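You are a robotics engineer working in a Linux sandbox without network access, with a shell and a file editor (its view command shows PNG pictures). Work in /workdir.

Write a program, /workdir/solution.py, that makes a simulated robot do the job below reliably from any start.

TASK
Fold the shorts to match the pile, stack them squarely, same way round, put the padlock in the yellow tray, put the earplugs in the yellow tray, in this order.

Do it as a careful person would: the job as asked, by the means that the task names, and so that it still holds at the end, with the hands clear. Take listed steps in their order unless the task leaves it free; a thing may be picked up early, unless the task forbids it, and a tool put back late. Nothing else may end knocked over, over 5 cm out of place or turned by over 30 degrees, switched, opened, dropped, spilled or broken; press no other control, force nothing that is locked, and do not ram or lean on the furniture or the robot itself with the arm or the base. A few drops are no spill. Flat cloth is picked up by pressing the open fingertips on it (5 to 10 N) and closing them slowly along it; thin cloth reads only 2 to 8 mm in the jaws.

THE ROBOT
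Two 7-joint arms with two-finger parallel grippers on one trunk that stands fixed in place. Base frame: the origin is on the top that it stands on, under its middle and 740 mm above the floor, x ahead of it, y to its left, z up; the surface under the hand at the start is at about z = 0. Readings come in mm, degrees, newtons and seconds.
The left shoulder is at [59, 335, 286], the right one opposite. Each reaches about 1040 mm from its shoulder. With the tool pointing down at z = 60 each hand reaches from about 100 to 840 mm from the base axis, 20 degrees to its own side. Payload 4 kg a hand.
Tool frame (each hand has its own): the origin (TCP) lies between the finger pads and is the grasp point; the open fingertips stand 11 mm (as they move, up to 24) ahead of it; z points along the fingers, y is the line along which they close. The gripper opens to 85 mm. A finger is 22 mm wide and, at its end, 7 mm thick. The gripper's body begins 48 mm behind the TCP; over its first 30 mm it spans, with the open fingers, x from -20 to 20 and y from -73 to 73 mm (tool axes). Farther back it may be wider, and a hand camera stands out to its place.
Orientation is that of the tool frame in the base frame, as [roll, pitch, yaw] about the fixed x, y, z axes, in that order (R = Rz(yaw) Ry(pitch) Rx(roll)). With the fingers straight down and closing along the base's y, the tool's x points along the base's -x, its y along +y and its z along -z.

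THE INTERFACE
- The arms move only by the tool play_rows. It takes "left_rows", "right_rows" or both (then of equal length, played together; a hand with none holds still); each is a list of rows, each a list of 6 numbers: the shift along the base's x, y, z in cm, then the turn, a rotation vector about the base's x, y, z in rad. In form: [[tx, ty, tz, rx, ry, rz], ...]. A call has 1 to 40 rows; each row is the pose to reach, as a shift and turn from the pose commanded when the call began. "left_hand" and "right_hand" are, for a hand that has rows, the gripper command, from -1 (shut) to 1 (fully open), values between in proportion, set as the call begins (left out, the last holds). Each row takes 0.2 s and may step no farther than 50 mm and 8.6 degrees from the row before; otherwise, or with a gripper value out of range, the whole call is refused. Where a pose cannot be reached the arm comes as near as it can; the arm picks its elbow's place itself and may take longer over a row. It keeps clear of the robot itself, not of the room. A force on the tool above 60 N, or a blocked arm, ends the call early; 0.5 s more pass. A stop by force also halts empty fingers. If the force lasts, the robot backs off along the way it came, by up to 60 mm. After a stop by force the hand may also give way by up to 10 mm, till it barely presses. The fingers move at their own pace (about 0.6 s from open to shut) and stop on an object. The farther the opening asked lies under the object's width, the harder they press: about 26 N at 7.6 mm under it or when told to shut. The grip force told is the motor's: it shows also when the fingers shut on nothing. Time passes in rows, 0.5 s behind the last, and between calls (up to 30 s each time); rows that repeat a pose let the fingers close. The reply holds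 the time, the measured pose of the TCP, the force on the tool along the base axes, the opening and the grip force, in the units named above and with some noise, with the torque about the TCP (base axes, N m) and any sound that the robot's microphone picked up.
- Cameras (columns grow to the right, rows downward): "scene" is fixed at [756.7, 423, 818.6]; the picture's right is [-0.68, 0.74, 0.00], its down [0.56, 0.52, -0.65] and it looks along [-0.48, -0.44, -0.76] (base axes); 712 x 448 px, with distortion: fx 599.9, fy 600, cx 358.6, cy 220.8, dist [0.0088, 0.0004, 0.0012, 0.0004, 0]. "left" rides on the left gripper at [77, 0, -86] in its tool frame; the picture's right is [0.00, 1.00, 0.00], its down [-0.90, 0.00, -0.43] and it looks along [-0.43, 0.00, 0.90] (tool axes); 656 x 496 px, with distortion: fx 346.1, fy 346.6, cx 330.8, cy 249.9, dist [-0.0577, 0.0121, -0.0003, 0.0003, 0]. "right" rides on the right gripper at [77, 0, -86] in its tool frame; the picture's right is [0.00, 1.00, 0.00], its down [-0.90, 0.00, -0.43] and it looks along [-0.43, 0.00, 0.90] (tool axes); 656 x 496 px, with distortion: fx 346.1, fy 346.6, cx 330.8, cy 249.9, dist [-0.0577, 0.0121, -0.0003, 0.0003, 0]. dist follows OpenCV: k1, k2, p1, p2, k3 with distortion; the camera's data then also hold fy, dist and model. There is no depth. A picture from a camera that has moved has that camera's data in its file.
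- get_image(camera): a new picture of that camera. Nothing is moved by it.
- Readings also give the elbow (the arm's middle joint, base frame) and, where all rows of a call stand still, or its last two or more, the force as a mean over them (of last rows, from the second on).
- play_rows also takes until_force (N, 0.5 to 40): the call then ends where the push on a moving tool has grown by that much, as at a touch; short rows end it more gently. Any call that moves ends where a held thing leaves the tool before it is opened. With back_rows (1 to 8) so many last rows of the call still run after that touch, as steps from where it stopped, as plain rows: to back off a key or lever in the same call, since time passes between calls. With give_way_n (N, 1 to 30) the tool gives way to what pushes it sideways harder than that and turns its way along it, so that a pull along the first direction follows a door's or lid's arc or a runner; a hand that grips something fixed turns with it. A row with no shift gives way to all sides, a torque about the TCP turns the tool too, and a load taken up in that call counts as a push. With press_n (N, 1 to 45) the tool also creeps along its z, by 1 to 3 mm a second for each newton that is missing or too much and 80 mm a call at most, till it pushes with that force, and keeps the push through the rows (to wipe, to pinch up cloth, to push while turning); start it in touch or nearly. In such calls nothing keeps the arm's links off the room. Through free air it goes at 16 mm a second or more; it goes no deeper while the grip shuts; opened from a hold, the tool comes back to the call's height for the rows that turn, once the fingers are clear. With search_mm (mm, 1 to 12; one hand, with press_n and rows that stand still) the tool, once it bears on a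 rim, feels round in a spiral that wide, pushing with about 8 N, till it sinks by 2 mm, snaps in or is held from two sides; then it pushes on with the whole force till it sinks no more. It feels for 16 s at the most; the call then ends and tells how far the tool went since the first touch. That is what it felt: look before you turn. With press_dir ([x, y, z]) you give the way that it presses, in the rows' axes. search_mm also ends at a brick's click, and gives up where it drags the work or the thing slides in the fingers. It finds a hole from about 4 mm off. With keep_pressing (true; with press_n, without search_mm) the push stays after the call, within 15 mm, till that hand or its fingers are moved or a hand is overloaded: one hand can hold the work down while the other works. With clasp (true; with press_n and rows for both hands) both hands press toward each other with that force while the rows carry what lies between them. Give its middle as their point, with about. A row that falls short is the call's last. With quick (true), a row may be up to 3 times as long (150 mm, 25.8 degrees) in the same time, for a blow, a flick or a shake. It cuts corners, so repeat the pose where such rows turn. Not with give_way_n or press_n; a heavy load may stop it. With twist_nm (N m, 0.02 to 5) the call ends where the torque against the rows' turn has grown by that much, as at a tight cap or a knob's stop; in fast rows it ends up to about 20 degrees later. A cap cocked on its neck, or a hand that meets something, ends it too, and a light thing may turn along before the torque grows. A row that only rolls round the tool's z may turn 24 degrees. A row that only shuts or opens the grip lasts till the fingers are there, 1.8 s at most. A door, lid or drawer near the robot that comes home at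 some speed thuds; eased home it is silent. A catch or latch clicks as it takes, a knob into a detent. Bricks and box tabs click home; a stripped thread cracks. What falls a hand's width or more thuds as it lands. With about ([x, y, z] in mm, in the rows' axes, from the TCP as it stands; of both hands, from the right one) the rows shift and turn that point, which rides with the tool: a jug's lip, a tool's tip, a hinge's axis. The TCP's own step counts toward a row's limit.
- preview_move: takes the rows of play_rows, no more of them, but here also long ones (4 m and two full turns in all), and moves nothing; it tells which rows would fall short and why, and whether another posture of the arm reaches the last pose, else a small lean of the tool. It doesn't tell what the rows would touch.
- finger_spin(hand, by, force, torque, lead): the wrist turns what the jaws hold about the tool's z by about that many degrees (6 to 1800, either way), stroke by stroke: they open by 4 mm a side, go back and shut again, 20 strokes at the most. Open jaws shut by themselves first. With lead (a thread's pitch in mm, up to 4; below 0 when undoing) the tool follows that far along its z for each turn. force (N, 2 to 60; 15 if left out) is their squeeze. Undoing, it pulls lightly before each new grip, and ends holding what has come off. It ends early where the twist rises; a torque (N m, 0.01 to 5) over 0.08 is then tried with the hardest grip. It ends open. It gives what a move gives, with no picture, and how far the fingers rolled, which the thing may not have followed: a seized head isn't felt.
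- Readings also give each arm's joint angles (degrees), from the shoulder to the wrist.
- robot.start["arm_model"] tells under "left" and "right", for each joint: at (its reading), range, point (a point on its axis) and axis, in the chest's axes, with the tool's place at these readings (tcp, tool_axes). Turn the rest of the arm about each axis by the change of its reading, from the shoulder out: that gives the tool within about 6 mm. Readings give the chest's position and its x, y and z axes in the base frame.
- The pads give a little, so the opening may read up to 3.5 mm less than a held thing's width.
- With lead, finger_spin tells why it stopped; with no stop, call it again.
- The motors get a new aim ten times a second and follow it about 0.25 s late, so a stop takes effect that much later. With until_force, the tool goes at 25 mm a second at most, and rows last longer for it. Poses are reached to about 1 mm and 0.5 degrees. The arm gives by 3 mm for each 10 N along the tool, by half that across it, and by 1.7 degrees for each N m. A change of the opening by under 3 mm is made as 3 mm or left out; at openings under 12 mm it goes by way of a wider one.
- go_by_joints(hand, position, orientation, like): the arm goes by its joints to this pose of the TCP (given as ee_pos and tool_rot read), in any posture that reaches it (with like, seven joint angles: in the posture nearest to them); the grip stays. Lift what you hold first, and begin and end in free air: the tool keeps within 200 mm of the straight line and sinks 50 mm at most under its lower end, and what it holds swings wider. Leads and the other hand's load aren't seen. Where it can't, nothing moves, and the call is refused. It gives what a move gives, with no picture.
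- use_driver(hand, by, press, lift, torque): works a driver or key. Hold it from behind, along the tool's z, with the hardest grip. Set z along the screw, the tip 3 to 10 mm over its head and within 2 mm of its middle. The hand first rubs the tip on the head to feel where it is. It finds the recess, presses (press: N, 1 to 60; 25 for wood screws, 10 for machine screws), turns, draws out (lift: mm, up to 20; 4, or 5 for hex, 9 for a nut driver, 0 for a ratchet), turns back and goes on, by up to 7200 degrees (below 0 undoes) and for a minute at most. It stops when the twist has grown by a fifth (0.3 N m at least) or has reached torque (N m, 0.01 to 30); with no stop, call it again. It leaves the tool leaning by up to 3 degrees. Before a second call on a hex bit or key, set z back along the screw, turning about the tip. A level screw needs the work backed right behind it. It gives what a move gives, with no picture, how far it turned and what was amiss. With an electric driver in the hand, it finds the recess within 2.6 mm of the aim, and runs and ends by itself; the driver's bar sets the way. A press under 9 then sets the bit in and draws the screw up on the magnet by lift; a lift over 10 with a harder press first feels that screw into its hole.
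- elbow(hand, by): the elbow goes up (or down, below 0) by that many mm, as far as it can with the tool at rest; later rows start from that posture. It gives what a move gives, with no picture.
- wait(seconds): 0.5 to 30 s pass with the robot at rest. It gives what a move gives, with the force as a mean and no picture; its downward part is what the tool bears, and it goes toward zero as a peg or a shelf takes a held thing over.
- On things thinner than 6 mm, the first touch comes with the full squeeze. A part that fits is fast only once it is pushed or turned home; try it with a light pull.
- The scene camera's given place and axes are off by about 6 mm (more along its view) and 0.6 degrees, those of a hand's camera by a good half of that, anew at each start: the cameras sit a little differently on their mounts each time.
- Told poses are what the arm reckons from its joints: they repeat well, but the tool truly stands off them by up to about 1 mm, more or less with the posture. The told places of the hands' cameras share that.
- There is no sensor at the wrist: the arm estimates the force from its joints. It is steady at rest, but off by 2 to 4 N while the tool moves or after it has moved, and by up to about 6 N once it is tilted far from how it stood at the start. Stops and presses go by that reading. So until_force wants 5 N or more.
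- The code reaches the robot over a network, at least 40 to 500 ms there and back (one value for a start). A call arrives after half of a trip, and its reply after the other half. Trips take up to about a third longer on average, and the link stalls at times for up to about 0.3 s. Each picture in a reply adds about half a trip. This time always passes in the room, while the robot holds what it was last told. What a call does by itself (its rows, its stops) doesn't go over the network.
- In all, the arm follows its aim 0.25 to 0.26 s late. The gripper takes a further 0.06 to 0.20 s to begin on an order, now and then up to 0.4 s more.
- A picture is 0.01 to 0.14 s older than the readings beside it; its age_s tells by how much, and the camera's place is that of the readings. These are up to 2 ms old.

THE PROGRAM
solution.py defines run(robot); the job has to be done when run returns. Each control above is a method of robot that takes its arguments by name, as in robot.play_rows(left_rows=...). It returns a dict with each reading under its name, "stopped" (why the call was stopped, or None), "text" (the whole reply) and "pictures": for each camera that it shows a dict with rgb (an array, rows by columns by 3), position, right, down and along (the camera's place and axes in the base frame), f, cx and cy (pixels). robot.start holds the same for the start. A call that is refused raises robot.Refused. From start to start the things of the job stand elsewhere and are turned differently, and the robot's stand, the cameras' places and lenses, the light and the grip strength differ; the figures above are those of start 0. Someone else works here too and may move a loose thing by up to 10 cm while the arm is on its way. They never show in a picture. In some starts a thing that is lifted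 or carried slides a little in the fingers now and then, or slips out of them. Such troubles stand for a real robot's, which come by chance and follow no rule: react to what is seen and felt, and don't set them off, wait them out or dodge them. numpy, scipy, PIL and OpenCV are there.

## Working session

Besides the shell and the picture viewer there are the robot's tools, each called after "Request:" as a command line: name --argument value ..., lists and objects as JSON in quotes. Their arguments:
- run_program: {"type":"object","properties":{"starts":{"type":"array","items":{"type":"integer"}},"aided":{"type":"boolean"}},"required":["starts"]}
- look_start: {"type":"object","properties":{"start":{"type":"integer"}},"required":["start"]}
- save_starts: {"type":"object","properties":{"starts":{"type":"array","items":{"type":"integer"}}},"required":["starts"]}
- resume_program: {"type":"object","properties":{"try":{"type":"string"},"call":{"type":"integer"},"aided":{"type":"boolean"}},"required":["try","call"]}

Start 0 reads:
t: 0.0
left_ee_pos: [420.4, 186.8, 268.4]
left_tool_rot: [180.0, 0.0, -179.9]
left_force: [0.0, 0.0, 0.0]
left_wrist_torque: [0.0, 0.0, 0.0]
left_opening: 85.3
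left_gripper_force: 0.1
left_joint angles: [-12.0, 18.4, -44.3, 97.7, 13.6, 69.5, 144.4]
left_elbow: [184.2, 363.9, 687.0]
right_ee_pos: [438.5, -139.5, 299.1]
right_tool_rot: [180.0, 0.0, -180.0]
right_force: [0.0, 0.0, 0.0]
right_wrist_torque: [0.0, 0.0, 0.0]
right_opening: 85.3
right_gripper_force: 0.1
right_joint angles: [1.2, 20.2, -35.7, 87.4, 11.9, 76.2, 141.8]
right_elbow: [202.0, -333.9, 682.0]
chest position: [0.2, -0.2, 285.7]
chest axes: [[1.0, 0.0004, 0.0], [-0.0004, 1.0, 0.0], [0.0, 0.0, 1.0]]
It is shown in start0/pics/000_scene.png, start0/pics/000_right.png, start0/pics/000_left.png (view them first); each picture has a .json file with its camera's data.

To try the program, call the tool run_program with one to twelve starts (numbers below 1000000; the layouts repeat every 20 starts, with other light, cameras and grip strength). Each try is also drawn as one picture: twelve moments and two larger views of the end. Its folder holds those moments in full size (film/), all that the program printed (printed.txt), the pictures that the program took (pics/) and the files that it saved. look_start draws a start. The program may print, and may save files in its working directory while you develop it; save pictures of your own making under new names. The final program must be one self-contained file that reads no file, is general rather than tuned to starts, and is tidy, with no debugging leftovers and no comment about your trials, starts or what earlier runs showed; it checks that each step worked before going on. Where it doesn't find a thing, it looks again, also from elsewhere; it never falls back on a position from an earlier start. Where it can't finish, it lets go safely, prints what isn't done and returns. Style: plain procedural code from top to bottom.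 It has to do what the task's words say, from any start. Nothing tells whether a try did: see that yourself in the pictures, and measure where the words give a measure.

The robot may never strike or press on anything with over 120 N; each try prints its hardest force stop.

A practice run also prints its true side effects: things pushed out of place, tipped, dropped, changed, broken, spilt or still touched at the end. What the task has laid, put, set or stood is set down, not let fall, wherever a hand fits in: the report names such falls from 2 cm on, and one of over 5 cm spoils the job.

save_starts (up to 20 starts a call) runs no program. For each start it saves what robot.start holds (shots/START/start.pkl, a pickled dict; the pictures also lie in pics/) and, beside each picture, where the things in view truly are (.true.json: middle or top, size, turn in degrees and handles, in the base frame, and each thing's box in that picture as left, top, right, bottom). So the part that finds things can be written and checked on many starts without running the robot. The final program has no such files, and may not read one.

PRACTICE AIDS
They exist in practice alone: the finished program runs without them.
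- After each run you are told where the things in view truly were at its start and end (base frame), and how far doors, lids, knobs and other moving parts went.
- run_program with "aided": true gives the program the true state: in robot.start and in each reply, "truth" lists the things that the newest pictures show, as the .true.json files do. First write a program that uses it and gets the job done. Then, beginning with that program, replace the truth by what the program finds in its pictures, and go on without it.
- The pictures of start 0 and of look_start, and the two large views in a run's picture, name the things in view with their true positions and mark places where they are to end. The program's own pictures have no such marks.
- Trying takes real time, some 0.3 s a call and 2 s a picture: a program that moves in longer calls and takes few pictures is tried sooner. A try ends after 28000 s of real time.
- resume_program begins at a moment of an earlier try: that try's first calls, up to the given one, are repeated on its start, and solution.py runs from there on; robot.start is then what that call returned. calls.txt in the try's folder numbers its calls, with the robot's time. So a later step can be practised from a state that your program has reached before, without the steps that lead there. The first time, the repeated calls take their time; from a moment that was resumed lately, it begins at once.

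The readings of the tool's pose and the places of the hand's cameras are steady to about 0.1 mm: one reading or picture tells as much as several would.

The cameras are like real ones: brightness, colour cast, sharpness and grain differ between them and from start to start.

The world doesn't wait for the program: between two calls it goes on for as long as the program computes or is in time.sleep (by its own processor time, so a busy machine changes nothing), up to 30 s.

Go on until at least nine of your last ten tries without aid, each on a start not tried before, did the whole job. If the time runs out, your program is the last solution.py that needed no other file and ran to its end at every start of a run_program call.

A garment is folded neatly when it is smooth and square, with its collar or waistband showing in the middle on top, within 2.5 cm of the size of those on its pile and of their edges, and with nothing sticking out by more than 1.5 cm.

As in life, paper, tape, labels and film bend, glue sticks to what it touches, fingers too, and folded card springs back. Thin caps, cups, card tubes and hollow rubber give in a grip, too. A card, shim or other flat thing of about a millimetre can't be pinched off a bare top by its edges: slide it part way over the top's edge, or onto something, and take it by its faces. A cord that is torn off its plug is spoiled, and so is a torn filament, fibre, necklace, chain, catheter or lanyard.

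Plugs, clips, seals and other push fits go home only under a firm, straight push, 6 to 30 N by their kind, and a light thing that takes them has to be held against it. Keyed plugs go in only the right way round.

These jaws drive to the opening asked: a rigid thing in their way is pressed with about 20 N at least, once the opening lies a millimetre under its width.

```bash
cd /workdir; ls -laR . | head -50; cat start0/pics/*.json; nproc; free -g; python3 -V; pip list 2>/dev/null | head -60
```

```text
.:
total 16
drwxr-xr-x  4 agent agent 4096 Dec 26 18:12 .
drwxr-xr-x 22 root  root  4096 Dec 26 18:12 ..
drwxr-xr-x  2 agent agent 4096 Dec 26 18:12 pics
drwxr-xr-x  3 agent agent 4096 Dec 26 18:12 start0

./pics:
total 8
drwxr-xr-x 2 agent agent 4096 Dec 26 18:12 .
drwxr-xr-x 4 agent agent 4096 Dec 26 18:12 ..

./start0:
total 12
drwxr-xr-x 3 agent agent 4096 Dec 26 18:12 .
drwxr-xr-x 4 agent agent 4096 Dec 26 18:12 ..
drwxr-xr-x 2 agent agent 4096 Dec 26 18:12 pics

./start0/pics:
total 1292
drwxr-xr-x 2 agent agent   4096 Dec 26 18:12 .
drwxr-xr-x 3 agent agent   4096 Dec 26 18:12 ..
-rw-r--r-- 1 agent agent    270 Jan  1  1970 000_left.json
-rw-r--r-- 1 agent agent 430509 Jan  1  1970 000_left.png
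-rw-r--r-- 1 agent agent    269 Jan  1  1970 000_right.json
-rw-r--r-- 1 agent agent 403469 Jan  1  1970 000_right.png
-rw-r--r-- 1 agent agent    271 Jan  1  1970 000_scene.json
-rw-r--r-- 1 agent agent 462659 Jan  1  1970 000_scene.png
{"position": [343.3, 187.1, 354.3], "right": [-0.0008, 1.0, 0.0007], "down": [0.9018, 0.0003, 0.4321], "along": [0.4321, 0.001, -0.9018], "f": 346.1, "cx": 330.8, "cy": 249.9, "fy": 346.6, "dist": [-0.0577, 0.0121, -0.0003, 0.0003, 0], "model": "radial", "age_s": 0.101}{"position": [362.0, -139.4, 384.8], "right": [0.0007, 1.0, 0.0015], "down": [0.902, -0.0012, 0.4316], "along": [0.4316, 0.001, -0.902], "f": 346.1, "cx": 330.8, "cy": 249.9, "fy": 346.6, "dist": [-0.0577, 0.0121, -0.0003, 0.0003, 0], "model": "radial", "age_s": 0.098}{"position": [756.7, 423.0, 818.6], "right": [-0.6762, 0.7368, 0.0], "down": [0.5629, 0.5166, -0.6452], "along": [-0.4754, -0.4363, -0.764], "f": 599.9, "cx": 358.6, "cy": 220.8, "fy": 600.0, "dist": [0.0088, 0.0004, 0.0012, 0.0004, 0], "model": "radial", "age_s": 0.089}2
               total        used        free      shared  buff/cache   available
Mem:               3           0           3           0           0           3
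Swap:              0           0           0
Python 3.13.15
```

View /workdir/start0/pics/000_scene.png

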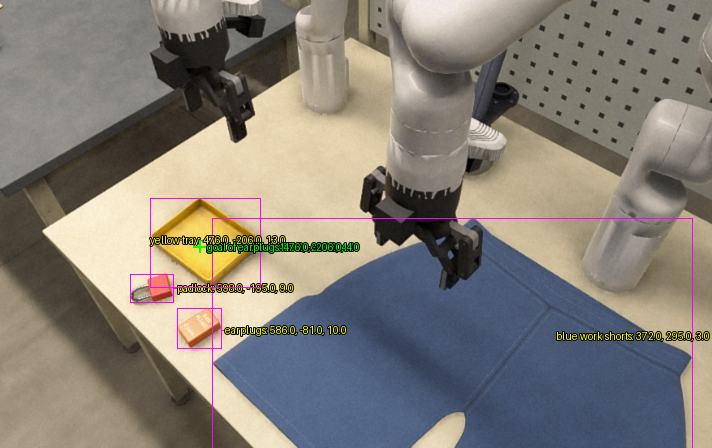

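View /workdir/start0/pics/000_left.png

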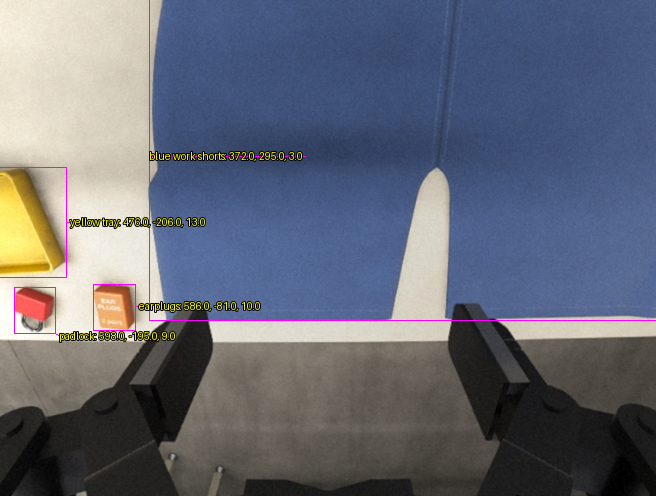

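View /workdir/start0/pics/000_right.png

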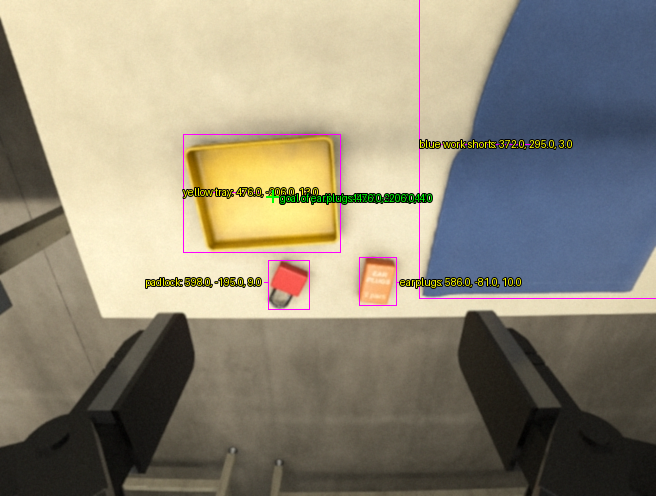

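Request:
save_starts --starts '[0,1,2,3,4,5,6,7,8,9,10,11,12,13,14,15,16,17,18,19]'

```text
shots/0: start.pkl, pics/000_scene.true.json, pics/000_right.true.json, pics/000_left.true.json
shots/1: start.pkl, pics/000_scene.true.json, pics/000_right.true.json, pics/000_left.true.json
shots/2: start.pkl, pics/000_scene.true.json, pics/000_right.true.json, pics/000_left.true.json
shots/3: start.pkl, pics/000_scene.true.json, pics/000_right.true.json, pics/000_left.true.json
shots/4: start.pkl, pics/000_scene.true.json, pics/000_right.true.json, pics/000_left.true.json
shots/5: start.pkl, pics/000_scene.true.json, pics/000_right.true.json, pics/000_left.true.json
shots/6: start.pkl, pics/000_scene.true.json, pics/000_right.true.json, pics/000_left.true.json
shots/7: start.pkl, pics/000_scene.true.json, pics/000_right.true.json, pics/000_left.true.json
shots/8: start.pkl, pics/000_scene.true.json, pics/000_right.true.json, pics/000_left.true.json
shots/9: start.pkl, pics/000_scene.true.json, pics/000_right.true.json, pics/000_left.true.json
shots/10: start.pkl, pics/000_scene.true.json, pics/000_right.true.json, pics/000_left.true.json
shots/11: start.pkl, pics/000_scene.true.json, pics/000_right.true.json, pics/000_left.true.json
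shots/12: start.pkl, pics/000_scene.true.json, pics/000_right.true.json, pics/000_left.true.json
shots/13: start.pkl, pics/000_scene.true.json, pics/000_right.true.json, pics/000_left.true.json
shots/14: start.pkl, pics/000_scene.true.json, pics/000_right.true.json, pics/000_left.true.json
shots/15: start.pkl, pics/000_scene.true.json, pics/000_right.true.json, pics/000_left.true.json
shots/16: start.pkl, pics/000_scene.true.json, pics/000_right.true.json, pics/000_left.true.json
shots/17: start.pkl, pics/000_scene.true.json, pics/000_right.true.json, pics/000_left.true.json
shots/18: start.pkl, pics/000_scene.true.json, pics/000_right.true.json, pics/000_left.true.json
shots/19: start.pkl, pics/000_scene.true.json, pics/000_right.true.json, pics/000_left.true.json
```

```bash
cd /workdir; ls shots shots/0 shots/0/pics; cat shots/0/pics/*.true.json; python3 -c "
import numpy, scipy, cv2, PIL; print(numpy.__version__, scipy.__version__, cv2.__version__, PIL.__version__)
import pickle
d=pickle.load(open('shots/0/start.pkl','rb'))
for k,v in d.items():
    if k!='pictures': print(k,v)
print({k:list(v) for k,v in d['pictures'].items()})
"
```

```text
shots:
0
1
10
11
12
13
14
15
16
17
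18
19
2
3
4
5
6
7
8
9

shots/0:
pics
start.pkl

shots/0/pics:
000_left.json
000_left.png
000_left.true.json
000_right.json
000_right.png
000_right.true.json
000_scene.json
000_scene.png
000_scene.true.json
{"time_s": 0.0, "things": [{"name": "blue work shorts", "centre": [372.0, 295.0, 3.0], "corners": [[130.0, 493.0, 7.0], [131.0, 100.0, 11.0], [610.0, -22.0, 7.0], [610.0, 612.0, 7.0]], "top_z": 19.0, "own_corners": [[610.0, -22.0, 7.0], [610.0, 612.0, 7.0], [130.0, 493.0, 7.0], [131.0, 100.0, 11.0]], "lies_open": 1.0, "neck": [130.0, 295.0, 2.0], "box": [149, -11, 669, 320]}, {"name": "padlock", "centre": [598.0, -195.0, 9.0], "size": [38.0, 65.0, 17.0], "yaw": -116.0, "tilt": 0, "foot_top_z": [0.0, 17.0], "box": [14, 287, 55, 333]}, {"name": "issue tray", "top": [476.0, -206.0, 4.0], "size": [109.0, 144.0], "yaw": 4.0}, {"name": "earplugs", "centre": [586.0, -81.0, 10.0], "size": [36.0, 55.0, 20.0], "yaw": 82.0, "tilt": 0, "foot_top_z": [0.0, 20.0], "box": [93, 284, 135, 330]}, {"name": "yellow tray", "centre": [476.0, -206.0, 13.0], "size": [115.0, 150.0, 25.0], "yaw": 4.0, "tilt": 0, "foot_top_z": [0.0, 25.0], "box": [-8, 167, 66, 277]}]}{"time_s": 0.0, "things": [{"name": "blue work shorts", "centre": [372.0, 295.0, 3.0], "corners": [[130.0, 493.0, 7.0], [131.0, 100.0, 11.0], [610.0, -22.0, 7.0], [610.0, 612.0, 7.0]], "top_z": 19.0, "own_corners": [[610.0, -22.0, 7.0], [610.0, 612.0, 7.0], [130.0, 493.0, 7.0], [131.0, 100.0, 11.0]], "lies_open": 1.0, "neck": [130.0, 295.0, 2.0], "box": [419, -13, 670, 298]}, {"name": "padlock", "centre": [598.0, -195.0, 9.0], "size": [38.0, 65.0, 17.0], "yaw": -116.0, "tilt": 0, "foot_top_z": [0.0, 17.0], "box": [268, 260, 309, 309]}, {"name": "issue tray", "top": [476.0, -206.0, 4.0], "size": [109.0, 144.0], "yaw": 4.0}, {"name":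 "earplugs", "centre": [586.0, -81.0, 10.0], "size": [36.0, 55.0, 20.0], "yaw": 82.0, "tilt": 0, "foot_top_z": [0.0, 20.0], "box": [359, 257, 396, 305]}, {"name": "yellow tray", "centre": [476.0, -206.0, 13.0], "size": [115.0, 150.0, 25.0], "yaw": 4.0, "tilt": 0, "foot_top_z": [0.0, 25.0], "box": [183, 134, 340, 252]}]}{"time_s": 0.0, "things": [{"name": "blue work shorts", "centre": [372.0, 295.0, 3.0], "corners": [[130.0, 493.0, 7.0], [131.0, 100.0, 11.0], [610.0, -22.0, 7.0], [610.0, 612.0, 7.0]], "top_z": 19.0, "own_corners": [[610.0, -22.0, 7.0], [610.0, 612.0, 7.0], [130.0, 493.0, 7.0], [131.0, 100.0, 11.0]], "lies_open": 1.0, "neck": [130.0, 295.0, 2.0], "box": [212, 218, 692, 449]}, {"name": "padlock", "centre": [598.0, -195.0, 9.0], "size": [38.0, 65.0, 17.0], "yaw": -116.0, "tilt": 0, "foot_top_z": [0.0, 17.0], "box": [130, 274, 173, 302]}, {"name": "issue tray", "top": [476.0, -206.0, 4.0], "size": [109.0, 144.0], "yaw": 4.0}, {"name": "earplugs", "centre": [586.0, -81.0, 10.0], "size": [36.0, 55.0, 20.0], "yaw": 82.0, "tilt": 0, "foot_top_z": [0.0, 20.0], "box": [177, 308, 221, 348]}, {"name": "yellow tray", "centre": [476.0, -206.0, 13.0], "size": [115.0, 150.0, 25.0], "yaw": 4.0, "tilt": 0, "foot_top_z": [0.0, 25.0], "box": [150, 198, 260, 287]}]}2.3.5 1.16.1 4.12.0 12.3.0
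stopped None
text t: 0.0
left_ee_pos: [420.4, 186.8, 268.4]
left_tool_rot: [180.0, 0.0, -179.9]
left_force: [0.0, 0.0, 0.0]
left_wrist_torque: [0.0, 0.0, 0.0]
left_opening: 85.3
left_gripper_force: 0.1
left_joint angles: [-12.0, 18.4, -44.3, 97.7, 13.6, 69.5, 144.4]
left_elbow: [184.2, 363.9, 687.0]
right_ee_pos: [438.5, -139.5, 299.1]
right_tool_rot: [180.0, 0.0, -180.0]
right_force: [0.0, 0.0, 0.0]
right_wrist_torque: [0.0, 0.0, 0.0]
right_opening: 85.3
right_gripper_force: 0.1
right_joint angles: [1.2, 20.2, -35.7, 87.4, 11.9, 76.2, 141.8]
right_elbow: [202.0, -333.9, 682.0]
chest position: [0.2, -0.2, 285.7]
chest axes: [[1.0, 0.0004, 0.0], [-0.0004, 1.0, 0.0], [0.0, 0.0, 1.0]]
t 0.0
left_ee_pos [420.4, 186.8, 268.4]
left_tool_rot [180.0, 0.0, -179.9]
left_force [0.0, 0.0, 0.0]
left_wrist_torque [0.0, 0.0, 0.0]
left_opening 85.3
left_gripper_force 0.1
left_joint angles [-12.0, 18.4, -44.3, 97.7, 13.6, 69.5, 144.4]
left_elbow [184.2, 363.9, 687.0]
right_ee_pos [438.5, -139.5, 299.1]
right_tool_rot [180.0, 0.0, -180.0]
right_force [0.0, 0.0, 0.0]
right_wrist_torque [0.0, 0.0, 0.0]
right_opening 85.3
right_gripper_force 0.1
right_joint angles [1.2, 20.2, -35.7, 87.4, 11.9, 76.2, 141.8]
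right_elbow [202.0, -333.9, 682.0]
chest position [0.2, -0.2, 285.7]
chest axes [[1.0, 0.0004, 0.0], [-0.0004, 1.0, 0.0], [0.0, 0.0, 1.0]]
arm_model {'left': {'at': [-12.05, 18.38, -44.31, 97.65, 13.62, 69.48, 144.36], 'range': [[-175.0, 175.0], [-126.0, 126.0], [-175.0, 175.0], [2.0, 145.0], [-175.0, 175.0], [-117.0, 117.0], [-175.0, 175.0]], 'point': [[60.0, 330.0, -128.3], [58.9, 335.3, 0.0], [122.4, 355.3, 199.7], [184.1, 363.8, 400.7], [339.7, 244.8, 329.2], [420.3, 186.9, 292.1], [420.3, 186.8, 124.7]], 'axis': [[0.0, 0.0, -1.0], [-0.2087, 0.978, 0.0], [0.3084, 0.0658, 0.949], [0.4989, 0.8382, -0.2202], [0.7617, -0.5453, -0.35], [0.5822, 0.813, 0.0003], [0.0006, -0.0001, -1.0]], 'slides': [False, False, False, False, False, False, False], 'tcp': [420.4, 186.8, -17.4], 'tool_axes': [[-1.0, -0.0005, -0.0006], [-0.0005, 1.0, -0.0001], [0.0006, -0.0001, -1.0]]}, 'right': {'at': [1.18, 20.19, -35.73, 87.45, 11.94, 76.21, 141.83], 'range': [[-175.0, 175.0], [-126.0, 126.0], [-175.0, 175.0], [2.0, 145.0], [-175.0, 175.0], [-117.0, 117.0], [-175.0, 175.0]], 'point': [[60.0, -330.0, -128.3], [60.1, -335.4, 0.0], [132.8, -340.2, 197.5], [201.8, -333.6, 396.2], [357.5, -203.6, 347.9], [438.4, -140.0, 322.7], [438.2, -139.7, 155.2]], 'axis': [[0.0, 0.0, 1.0], [-0.0207, 0.9998, 0.0], [-0.3451, -0.0071, -0.9386], [-0.5648, 0.8002, 0.2016], [-0.7643, -0.5994, 0.2381], [-0.617, 0.787, 0.0006], [0.0001, -0.0007, 1.0]], 'slides': [False, False, False, False, False, False, False], 'tcp': [438.2, -139.6, 13.2], 'tool_axes': [[-1.0, 0.0012, 0.0001], [0.0012, 1.0, 0.0007], [-0.0001, 0.0007, -1.0]]}}
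{'scene': ['position', 'right', 'down', 'along', 'f', 'cx', 'cy', 'fy', 'dist', 'model', 'age_s', 'rgb'], 'right': ['position', 'right', 'down', 'along', 'f', 'cx', 'cy', 'fy', 'dist', 'model', 'age_s', 'rgb'], 'left': ['position', 'right', 'down', 'along', 'f', 'cx', 'cy', 'fy', 'dist', 'model', 'age_s', 'rgb']}
```

```bash
cd /workdir; mkdir -p dev; cat > dev/sheet.py <<'E'
import sys, cv2, numpy as np
def sheet(files, out, cols, w=None, labels=None):
    ims=[]
    for i,f in enumerate(files):
        im=cv2.imread(f) if isinstance(f,str) else f.copy()
        if w: im=cv2.resize(im,(w,int(im.shape[0]*w/im.shape[1])),interpolation=cv2.INTER_AREA)
        lab = labels[i] if labels else (f if isinstance(f,str) else str(i))
        cv2.putText(im,lab[-40:],(4,14),0,0.45,(0,0,255),1)
        ims.append(im)
    H=max(i.shape[0] for i in ims); W=max(i.shape[1] for i in ims)
    rows=(len(ims)+cols-1)//cols
    S=np.zeros((rows*H,cols*W,3),np.uint8)
    for i,im in enumerate(ims):
        S[i//cols*H:i//cols*H+im.shape[0], i%cols*W:i%cols*W+im.shape[1]]=im
    cv2.imwrite(out,S)
if __name__=='__main__':
    sheet(sys.argv[4:], sys.argv[1], int(sys.argv[2]), int(sys.argv[3]))
E
python3 dev/sheet.py dev/s.jpg 4 480 $(for i in $(seq 0 19); do echo shots/$i/pics/000_scene.png; done)
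python3 - <<'E'
import json,glob
for i in range(20):
    th={}
    for f in glob.glob(f'shots/{i}/pics/*.true.json'):
        for t in json.load(open(f))['things']: th[t['name']]=t
    print(i)
    for n,t in th.items():
        if n=='issue tray': continue
        print('   ',n,{k:v for k,v in t.items() if k in('centre','top','size','yaw','own_corners','top_z')})
E
```

```text
0
    blue work shorts {'centre': [372.0, 295.0, 3.0], 'top_z': 19.0, 'own_corners': [[610.0, -22.0, 7.0], [610.0, 612.0, 7.0], [130.0, 493.0, 7.0], [131.0, 100.0, 11.0]]}
    padlock {'centre': [598.0, -195.0, 9.0], 'size': [38.0, 65.0, 17.0], 'yaw': -116.0}
    earplugs {'centre': [586.0, -81.0, 10.0], 'size': [36.0, 55.0, 20.0], 'yaw': 82.0}
    yellow tray {'centre': [476.0, -206.0, 13.0], 'size': [115.0, 150.0, 25.0], 'yaw': 4.0}
1
    blue work shorts {'centre': [372.0, 295.0, 3.0], 'top_z': 19.0, 'own_corners': [[610.0, -22.0, 7.0], [610.0, 612.0, 7.0], [130.0, 493.0, 7.0], [131.0, 100.0, 11.0]]}
    padlock {'centre': [513.0, -129.0, 9.0], 'size': [38.0, 65.0, 17.0], 'yaw': -68.0}
    earplugs {'centre': [514.0, -240.0, 10.0], 'size': [36.0, 55.0, 20.0], 'yaw': -52.0}
    yellow tray {'centre': [380.0, -95.0, 13.0], 'size': [115.0, 150.0, 25.0], 'yaw': 90.0}
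2
    blue work shorts {'centre': [372.0, 295.0, 3.0], 'top_z': 19.0, 'own_corners': [[610.0, -22.0, 7.0], [610.0, 612.0, 7.0], [130.0, 493.0, 7.0], [131.0, 100.0, 11.0]]}
    padlock {'centre': [536.0, -213.0, 9.0], 'size': [38.0, 65.0, 17.0], 'yaw': -64.0}
    earplugs {'centre': [570.0, -129.0, 10.0], 'size': [36.0, 55.0, 20.0], 'yaw': 12.0}
    yellow tray {'centre': [380.0, -95.0, 13.0], 'size': [115.0, 150.0, 25.0], 'yaw': 90.0}
3
    blue work shorts {'centre': [372.0, 195.0, 3.0], 'top_z': 19.0, 'own_corners': [[610.0, -122.0, 7.0], [610.0, 512.0, 7.0], [130.0, 393.0, 7.0], [131.0, 0.0, 11.0]]}
    padlock {'centre': [544.0, -240.0, 9.0], 'size': [38.0, 65.0, 17.0], 'yaw': 69.0}
    earplugs {'centre': [541.0, -174.0, 10.0], 'size': [36.0, 55.0, 20.0], 'yaw': 86.0}
    yellow tray {'centre': [380.0, -195.0, 13.0], 'size': [115.0, 150.0, 25.0], 'yaw': 90.0}
4
    blue work shorts {'centre': [372.0, 145.0, 3.0], 'top_z': 19.0, 'own_corners': [[610.0, -172.0, 7.0], [610.0, 462.0, 7.0], [130.0, 343.0, 7.0], [131.0, -50.0, 11.0]]}
    padlock {'centre': [522.0, -288.0, 9.0], 'size': [38.0, 65.0, 17.0], 'yaw': -1.0}
    earplugs {'centre': [591.0, -358.0, 10.0], 'size': [36.0, 55.0, 20.0], 'yaw': 145.0}
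    yellow tray {'centre': [380.0, -245.0, 13.0], 'size': [115.0, 150.0, 25.0], 'yaw': 90.0}
5
    blue work shorts {'centre': [372.0, 245.0, 3.0], 'top_z': 19.0, 'own_corners': [[610.0, -72.0, 7.0], [610.0, 562.0, 7.0], [130.0, 443.0, 7.0], [131.0, 50.0, 11.0]]}
    padlock {'centre': [594.0, -205.0, 9.0], 'size': [38.0, 65.0, 17.0], 'yaw': 94.0}
    earplugs {'centre': [500.0, -172.0, 10.0], 'size': [36.0, 55.0, 20.0], 'yaw': 18.0}
    yellow tray {'centre': [380.0, -145.0, 13.0], 'size': [115.0, 150.0, 25.0], 'yaw': 90.0}
6
    blue work shorts {'centre': [372.0, 195.0, 3.0], 'top_z': 19.0, 'own_corners': [[610.0, -122.0, 7.0], [610.0, 512.0, 7.0], [130.0, 393.0, 7.0], [131.0, 0.0, 11.0]]}
    padlock {'centre': [532.0, -194.0, 9.0], 'size': [38.0, 65.0, 17.0], 'yaw': 55.0}
    earplugs {'centre': [611.0, -229.0, 10.0], 'size': [36.0, 55.0, 20.0], 'yaw': 0.0}
    yellow tray {'centre': [380.0, -195.0, 13.0], 'size': [115.0, 150.0, 25.0], 'yaw': 90.0}
7
    blue work shorts {'centre': [372.0, 295.0, 3.0], 'top_z': 19.0, 'own_corners': [[610.0, -22.0, 7.0], [610.0, 612.0, 7.0], [130.0, 493.0, 7.0], [131.0, 100.0, 11.0]]}
    padlock {'centre': [563.0, -235.0, 9.0], 'size': [38.0, 65.0, 17.0], 'yaw': 135.0}
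    earplugs {'centre': [583.0, -117.0, 10.0], 'size': [36.0, 55.0, 20.0], 'yaw': 100.0}
    yellow tray {'centre': [380.0, -95.0, 13.0], 'size': [115.0, 150.0, 25.0], 'yaw': 90.0}
8
    blue work shorts {'centre': [372.0, 95.0, 3.0], 'top_z': 19.0, 'own_corners': [[610.0, -222.0, 7.0], [610.0, 412.0, 7.0], [130.0, 293.0, 7.0], [131.0, -100.0, 11.0]]}
    padlock {'centre': [612.0, -283.0, 9.0], 'size': [38.0, 65.0, 17.0], 'yaw': -137.0}
    earplugs {'centre': [512.0, -266.0, 10.0], 'size': [36.0, 55.0, 20.0], 'yaw': 79.0}
    yellow tray {'centre': [380.0, -295.0, 13.0], 'size': [115.0, 150.0, 25.0], 'yaw': 90.0}
9
    blue work shorts {'centre': [372.0, 195.0, 3.0], 'top_z': 19.0, 'own_corners': [[610.0, -122.0, 7.0], [610.0, 512.0, 7.0], [130.0, 393.0, 7.0], [131.0, 0.0, 11.0]]}
    padlock {'centre': [591.0, -268.0, 9.0], 'size': [38.0, 65.0, 17.0], 'yaw': -6.0}
    earplugs {'centre': [514.0, -188.0, 10.0], 'size': [36.0, 55.0, 20.0], 'yaw': -129.0}
    yellow tray {'centre': [380.0, -195.0, 13.0], 'size': [115.0, 150.0, 25.0], 'yaw': 90.0}
10
    blue work shorts {'centre': [372.0, 195.0, 3.0], 'top_z': 19.0, 'own_corners': [[610.0, -122.0, 7.0], [610.0, 512.0, 7.0], [130.0, 393.0, 7.0], [131.0, 0.0, 11.0]]}
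    padlock {'centre': [580.0, -224.0, 9.0], 'size': [38.0, 65.0, 17.0], 'yaw': 19.0}
    earplugs {'centre': [495.0, -201.0, 10.0], 'size': [36.0, 55.0, 20.0], 'yaw': -168.0}
    yellow tray {'centre': [380.0, -195.0, 13.0], 'size': [115.0, 150.0, 25.0], 'yaw': 90.0}
11
    blue work shorts {'centre': [372.0, 195.0, 3.0], 'top_z': 19.0, 'own_corners': [[610.0, -122.0, 7.0], [610.0, 512.0, 7.0], [130.0, 393.0, 7.0], [131.0, 0.0, 11.0]]}
    padlock {'centre': [555.0, -269.0, 9.0], 'size': [38.0, 65.0, 17.0], 'yaw': -85.0}
    earplugs {'centre': [562.0, -195.0, 10.0], 'size': [36.0, 55.0, 20.0], 'yaw': 31.0}
    yellow tray {'centre': [380.0, -195.0, 13.0], 'size': [115.0, 150.0, 25.0], 'yaw': 90.0}
12
    blue work shorts {'centre': [372.0, 295.0, 3.0], 'top_z': 19.0, 'own_corners': [[610.0, -22.0, 7.0], [610.0, 612.0, 7.0], [130.0, 493.0, 7.0], [131.0, 100.0, 11.0]]}
    padlock {'centre': [554.0, -108.0, 9.0], 'size': [38.0, 65.0, 17.0], 'yaw': 1.0}
    earplugs {'centre': [403.0, -260.0, 10.0], 'size': [36.0, 55.0, 20.0], 'yaw': 161.0}
    yellow tray {'centre': [380.0, -95.0, 13.0], 'size': [115.0, 150.0, 25.0], 'yaw': 90.0}
13
    blue work shorts {'centre': [372.0, 195.0, 3.0], 'top_z': 19.0, 'own_corners': [[610.0, -122.0, 7.0], [610.0, 512.0, 7.0], [130.0, 393.0, 7.0], [131.0, 0.0, 11.0]]}
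    padlock {'centre': [520.0, -165.0, 9.0], 'size': [38.0, 65.0, 17.0], 'yaw': -173.0}
    earplugs {'centre': [576.0, -249.0, 10.0], 'size': [36.0, 55.0, 20.0], 'yaw': 38.0}
    yellow tray {'centre': [380.0, -195.0, 13.0], 'size': [115.0, 150.0, 25.0], 'yaw': 90.0}
14
    blue work shorts {'centre': [372.0, 295.0, 3.0], 'top_z': 19.0, 'own_corners': [[610.0, -22.0, 7.0], [610.0, 612.0, 7.0], [130.0, 493.0, 7.0], [131.0, 100.0, 11.0]]}
    padlock {'centre': [514.0, -76.0, 9.0], 'size': [38.0, 65.0, 17.0], 'yaw': 47.0}
    earplugs {'centre': [589.0, -198.0, 10.0], 'size': [36.0, 55.0, 20.0], 'yaw': 44.0}
    yellow tray {'centre': [380.0, -95.0, 13.0], 'size': [115.0, 150.0, 25.0], 'yaw': 90.0}
15
    blue work shorts {'centre': [372.0, 295.0, 3.0], 'top_z': 19.0, 'own_corners': [[610.0, -22.0, 7.0], [610.0, 612.0, 7.0], [130.0, 493.0, 7.0], [131.0, 100.0, 11.0]]}
    padlock {'centre': [510.0, -99.0, 9.0], 'size': [38.0, 65.0, 17.0], 'yaw': 86.0}
    earplugs {'centre': [495.0, -232.0, 10.0], 'size': [36.0, 55.0, 20.0], 'yaw': -135.0}
    yellow tray {'centre': [380.0, -95.0, 13.0], 'size': [115.0, 150.0, 25.0], 'yaw': 90.0}
16
    blue work shorts {'centre': [372.0, 295.0, 3.0], 'top_z': 19.0, 'own_corners': [[610.0, -22.0, 7.0], [610.0, 612.0, 7.0], [130.0, 493.0, 7.0], [131.0, 100.0, 11.0]]}
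    padlock {'centre': [524.0, -200.0, 9.0], 'size': [38.0, 65.0, 17.0], 'yaw': -96.0}
    earplugs {'centre': [592.0, -117.0, 10.0], 'size': [36.0, 55.0, 20.0], 'yaw': 100.0}
    yellow tray {'centre': [380.0, -95.0, 13.0], 'size': [115.0, 150.0, 25.0], 'yaw': 90.0}
17
    blue work shorts {'centre': [372.0, 195.0, 3.0], 'top_z': 19.0, 'own_corners': [[610.0, -122.0, 7.0], [610.0, 512.0, 7.0], [130.0, 393.0, 7.0], [131.0, 0.0, 11.0]]}
    padlock {'centre': [524.0, -198.0, 9.0], 'size': [38.0, 65.0, 17.0], 'yaw': -12.0}
    earplugs {'centre': [606.0, -202.0, 10.0], 'size': [36.0, 55.0, 20.0], 'yaw': -118.0}
    yellow tray {'centre': [380.0, -195.0, 13.0], 'size': [115.0, 150.0, 25.0], 'yaw': 90.0}
18
    blue work shorts {'centre': [372.0, 295.0, 3.0], 'top_z': 19.0, 'own_corners': [[610.0, -22.0, 7.0], [610.0, 612.0, 7.0], [130.0, 493.0, 7.0], [131.0, 100.0, 11.0]]}
    padlock {'centre': [546.0, -60.0, 9.0], 'size': [38.0, 65.0, 17.0], 'yaw': 103.0}
    earplugs {'centre': [472.0, -255.0, 10.0], 'size': [36.0, 55.0, 20.0], 'yaw': 173.0}
    yellow tray {'centre': [380.0, -95.0, 13.0], 'size': [115.0, 150.0, 25.0], 'yaw': 90.0}
19
    blue work shorts {'centre': [372.0, 295.0, 3.0], 'top_z': 19.0, 'own_corners': [[610.0, -22.0, 7.0], [610.0, 612.0, 7.0], [130.0, 493.0, 7.0], [131.0, 100.0, 11.0]]}
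    padlock {'centre': [513.0, -200.0, 9.0], 'size': [38.0, 65.0, 17.0], 'yaw': -44.0}
    earplugs {'centre': [518.0, -95.0, 10.0], 'size': [36.0, 55.0, 20.0], 'yaw': -21.0}
    yellow tray {'centre': [380.0, -95.0, 13.0], 'size': [115.0, 150.0, 25.0], 'yaw': 90.0}
```

View /workdir/dev/s.jpg

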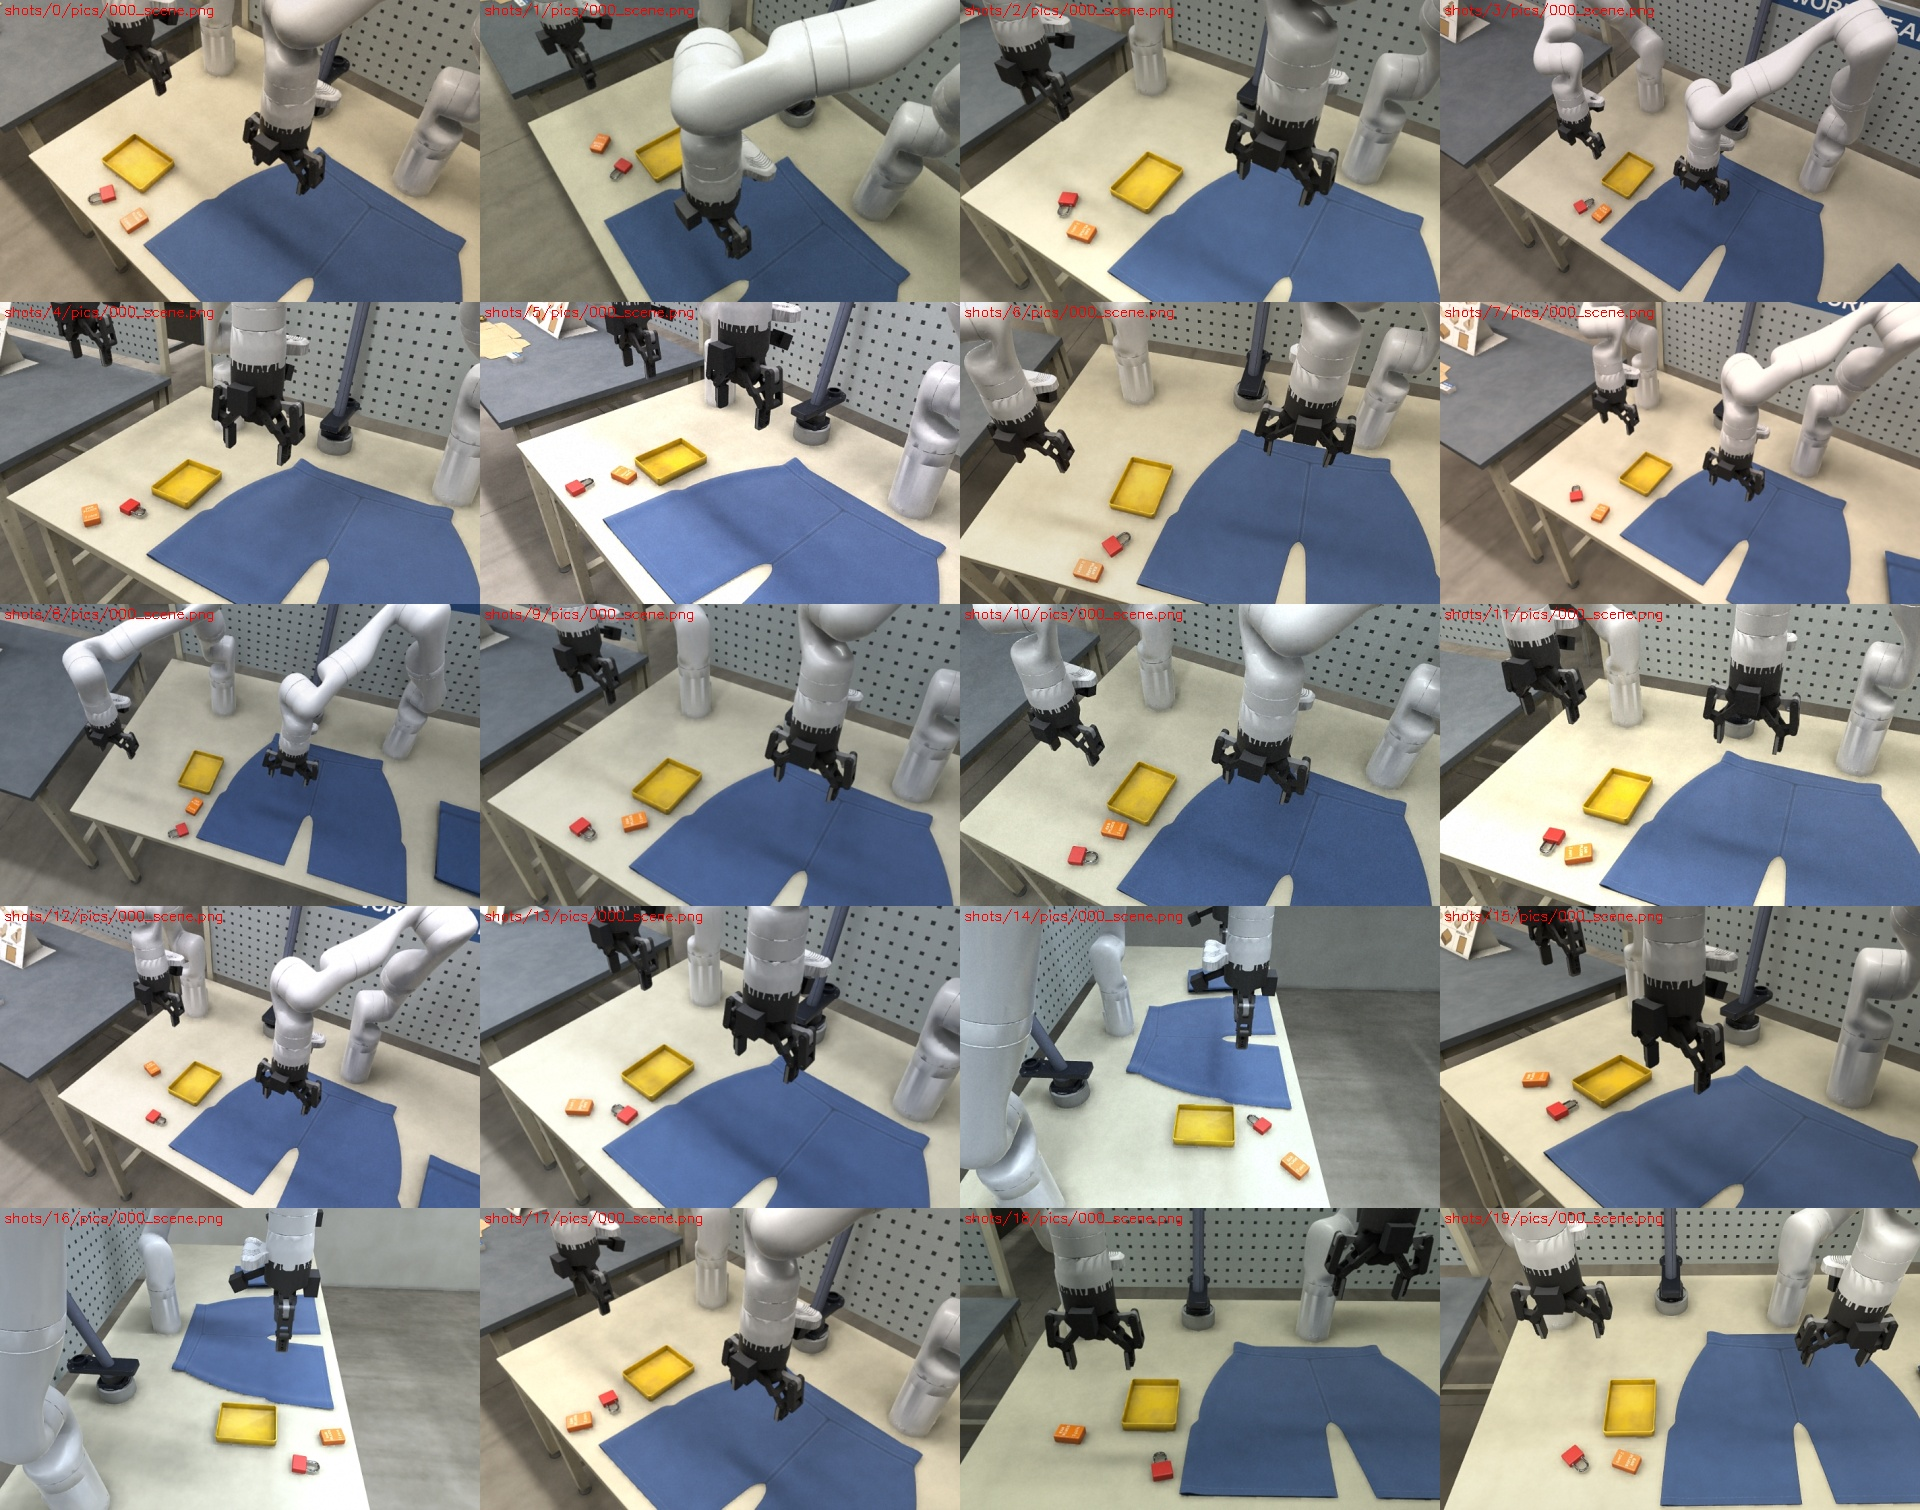

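Request:
look_start --start 8

```text
t: 0.0
left_ee_pos: [459.6, 14.4, 237.8]
left_tool_rot: [180.0, 0.0, -179.9]
left_force: [0.0, 0.0, 0.0]
left_wrist_torque: [0.0, 0.0, 0.0]
left_opening: 85.1
left_gripper_force: 0.1
left_joint angles: [36.4, 30.4, -2.9, 78.5, 1.6, 71.1, 140.5]
left_elbow: [233.9, 207.9, 649.1]
right_ee_pos: [531.5, -474.1, 244.6]
right_tool_rot: [180.0, 0.0, -179.9]
right_force: [0.0, 0.0, 0.0]
right_wrist_torque: [0.0, 0.0, 0.0]
right_opening: 85.1
right_gripper_force: 0.2
right_joint angles: [12.6, 33.5, 50.4, 82.8, -26.0, 75.8, -140.5]
right_elbow: [293.1, -286.1, 634.0]
chest position: [-0.1, -0.1, 285.7]
chest axes: [[1.0, 0.0004, 0.0], [-0.0004, 1.0, 0.0], [0.0, 0.0, 1.0]]
pictures: runs/002_start8/pics/000_scene.png, runs/002_start8/pics/000_right.png, runs/002_start8/pics/000_left.png
```

Request:
look_start --start 14

```text
t: 0.0
left_ee_pos: [420.3, 187.5, 332.5]
left_tool_rot: [180.0, 0.0, -179.9]
left_force: [0.0, 0.0, 0.0]
left_wrist_torque: [0.0, 0.0, 0.0]
left_opening: 85.3
left_gripper_force: 0.0
left_joint angles: [1.2, 12.4, -25.4, 89.1, 5.3, 79.7, 152.9]
left_elbow: [146.9, 333.9, 697.0]
right_ee_pos: [449.6, -97.5, 307.7]
right_tool_rot: [180.0, 0.0, 180.0]
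right_force: [0.0, 0.0, 0.0]
right_wrist_torque: [0.0, 0.0, 0.0]
right_opening: 85.3
right_gripper_force: 0.1
right_joint angles: [10.3, 23.3, -30.9, 80.5, 11.9, 79.5, 138.6]
right_elbow: [222.0, -307.0, 674.0]
chest position: [0.2, 0.1, 285.8]
chest axes: [[1.0, 0.0004, 0.0], [-0.0004, 1.0, 0.0], [0.0, 0.0, 1.0]]
pictures: runs/003_start14/pics/000_scene.png, runs/003_start14/pics/000_right.png, runs/003_start14/pics/000_left.png
```

View /workdir/runs/002_start8/pics/000_scene.png

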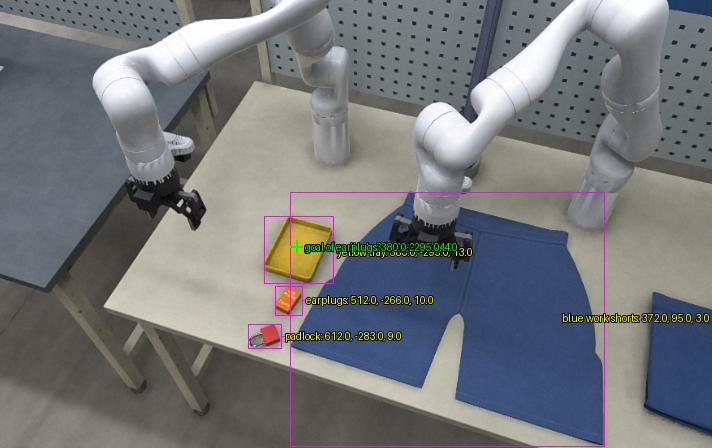

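View /workdir/runs/003_start14/pics/000_scene.png

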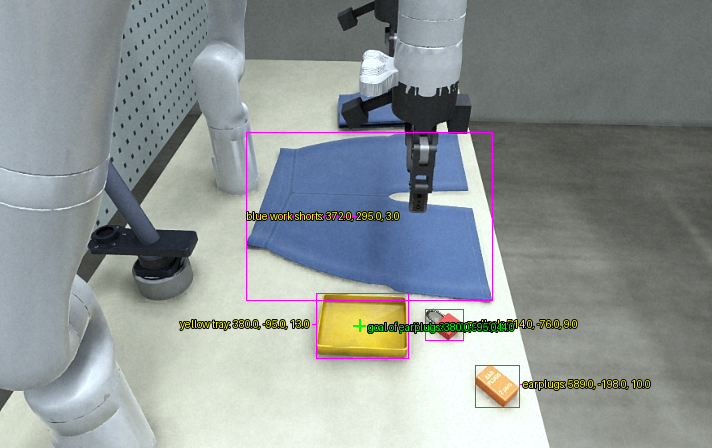

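```bash
cd /workdir; cat > solution.py <<'E'
import numpy as np, pickle
from scipy.spatial.transform import Rotation as Rot

def rot(yaw=0, tilt=0):
    return (Rot.from_euler('z',yaw,degrees=True)*Rot.from_euler('y',tilt,degrees=True)*Rot.from_euler('xyz',[180,0,180],degrees=True))

def run(robot):
    st={'r':robot.start}
    def move(hand,p,R):
        r=st['r']
        p0=np.array(r[hand+'_ee_pos']); R0=Rot.from_euler('xyz',r[hand+'_tool_rot'],degrees=True)
        d=np.array(p)-p0; w=(R*R0.inv()).as_rotvec()
        n=int(max(1,np.ceil(np.linalg.norm(d)/40),np.ceil(np.degrees(np.linalg.norm(w))/7)))
        rows=[list(d*k/n/10)+list(w*k/n) for k in range(1,n+1)]
        st['r']=robot.play_rows(**{hand+'_rows':rows})
        print(st['r']['text'], list(st['r']), list(st['r']['pictures']))
    def pic(c):
        r=robot.get_image(camera=c)
        print(r['text'], r.get('truth'))
        return r
    yc=[t for t in robot.start['truth'] if 'shorts' in t['name']][0]['centre'][1]
    move('left',[420,yc+450,420],rot(0,15)); pic('left'); pic('scene')
    move('left',[400,yc+550,230],rot(0,15)); pic('left')
    move('left',[250,yc+550,80],rot(0,-20)); pic('left')
    move('left',[480,yc+330,80],rot(90,-20)); pic('left')
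    move('left',[480,yc+330,200],rot(0,0)); 
    move('left',[420,yc,500],rot(0,25)); pic('left')
    for y in (700,800,900,1000):
      for x in (350,480,610):
        r=st['r']; p0=np.array(r['left_ee_pos']); R0=Rot.from_euler('xyz',r['left_tool_rot'],degrees=True)
        w=(rot()*R0.inv()).as_rotvec()
        print(x,y,robot.preview_move(left_rows=[list((np.array([x,y,60])-p0)/10)+list(w)])['text'])
E
```

```text
(no output)
```

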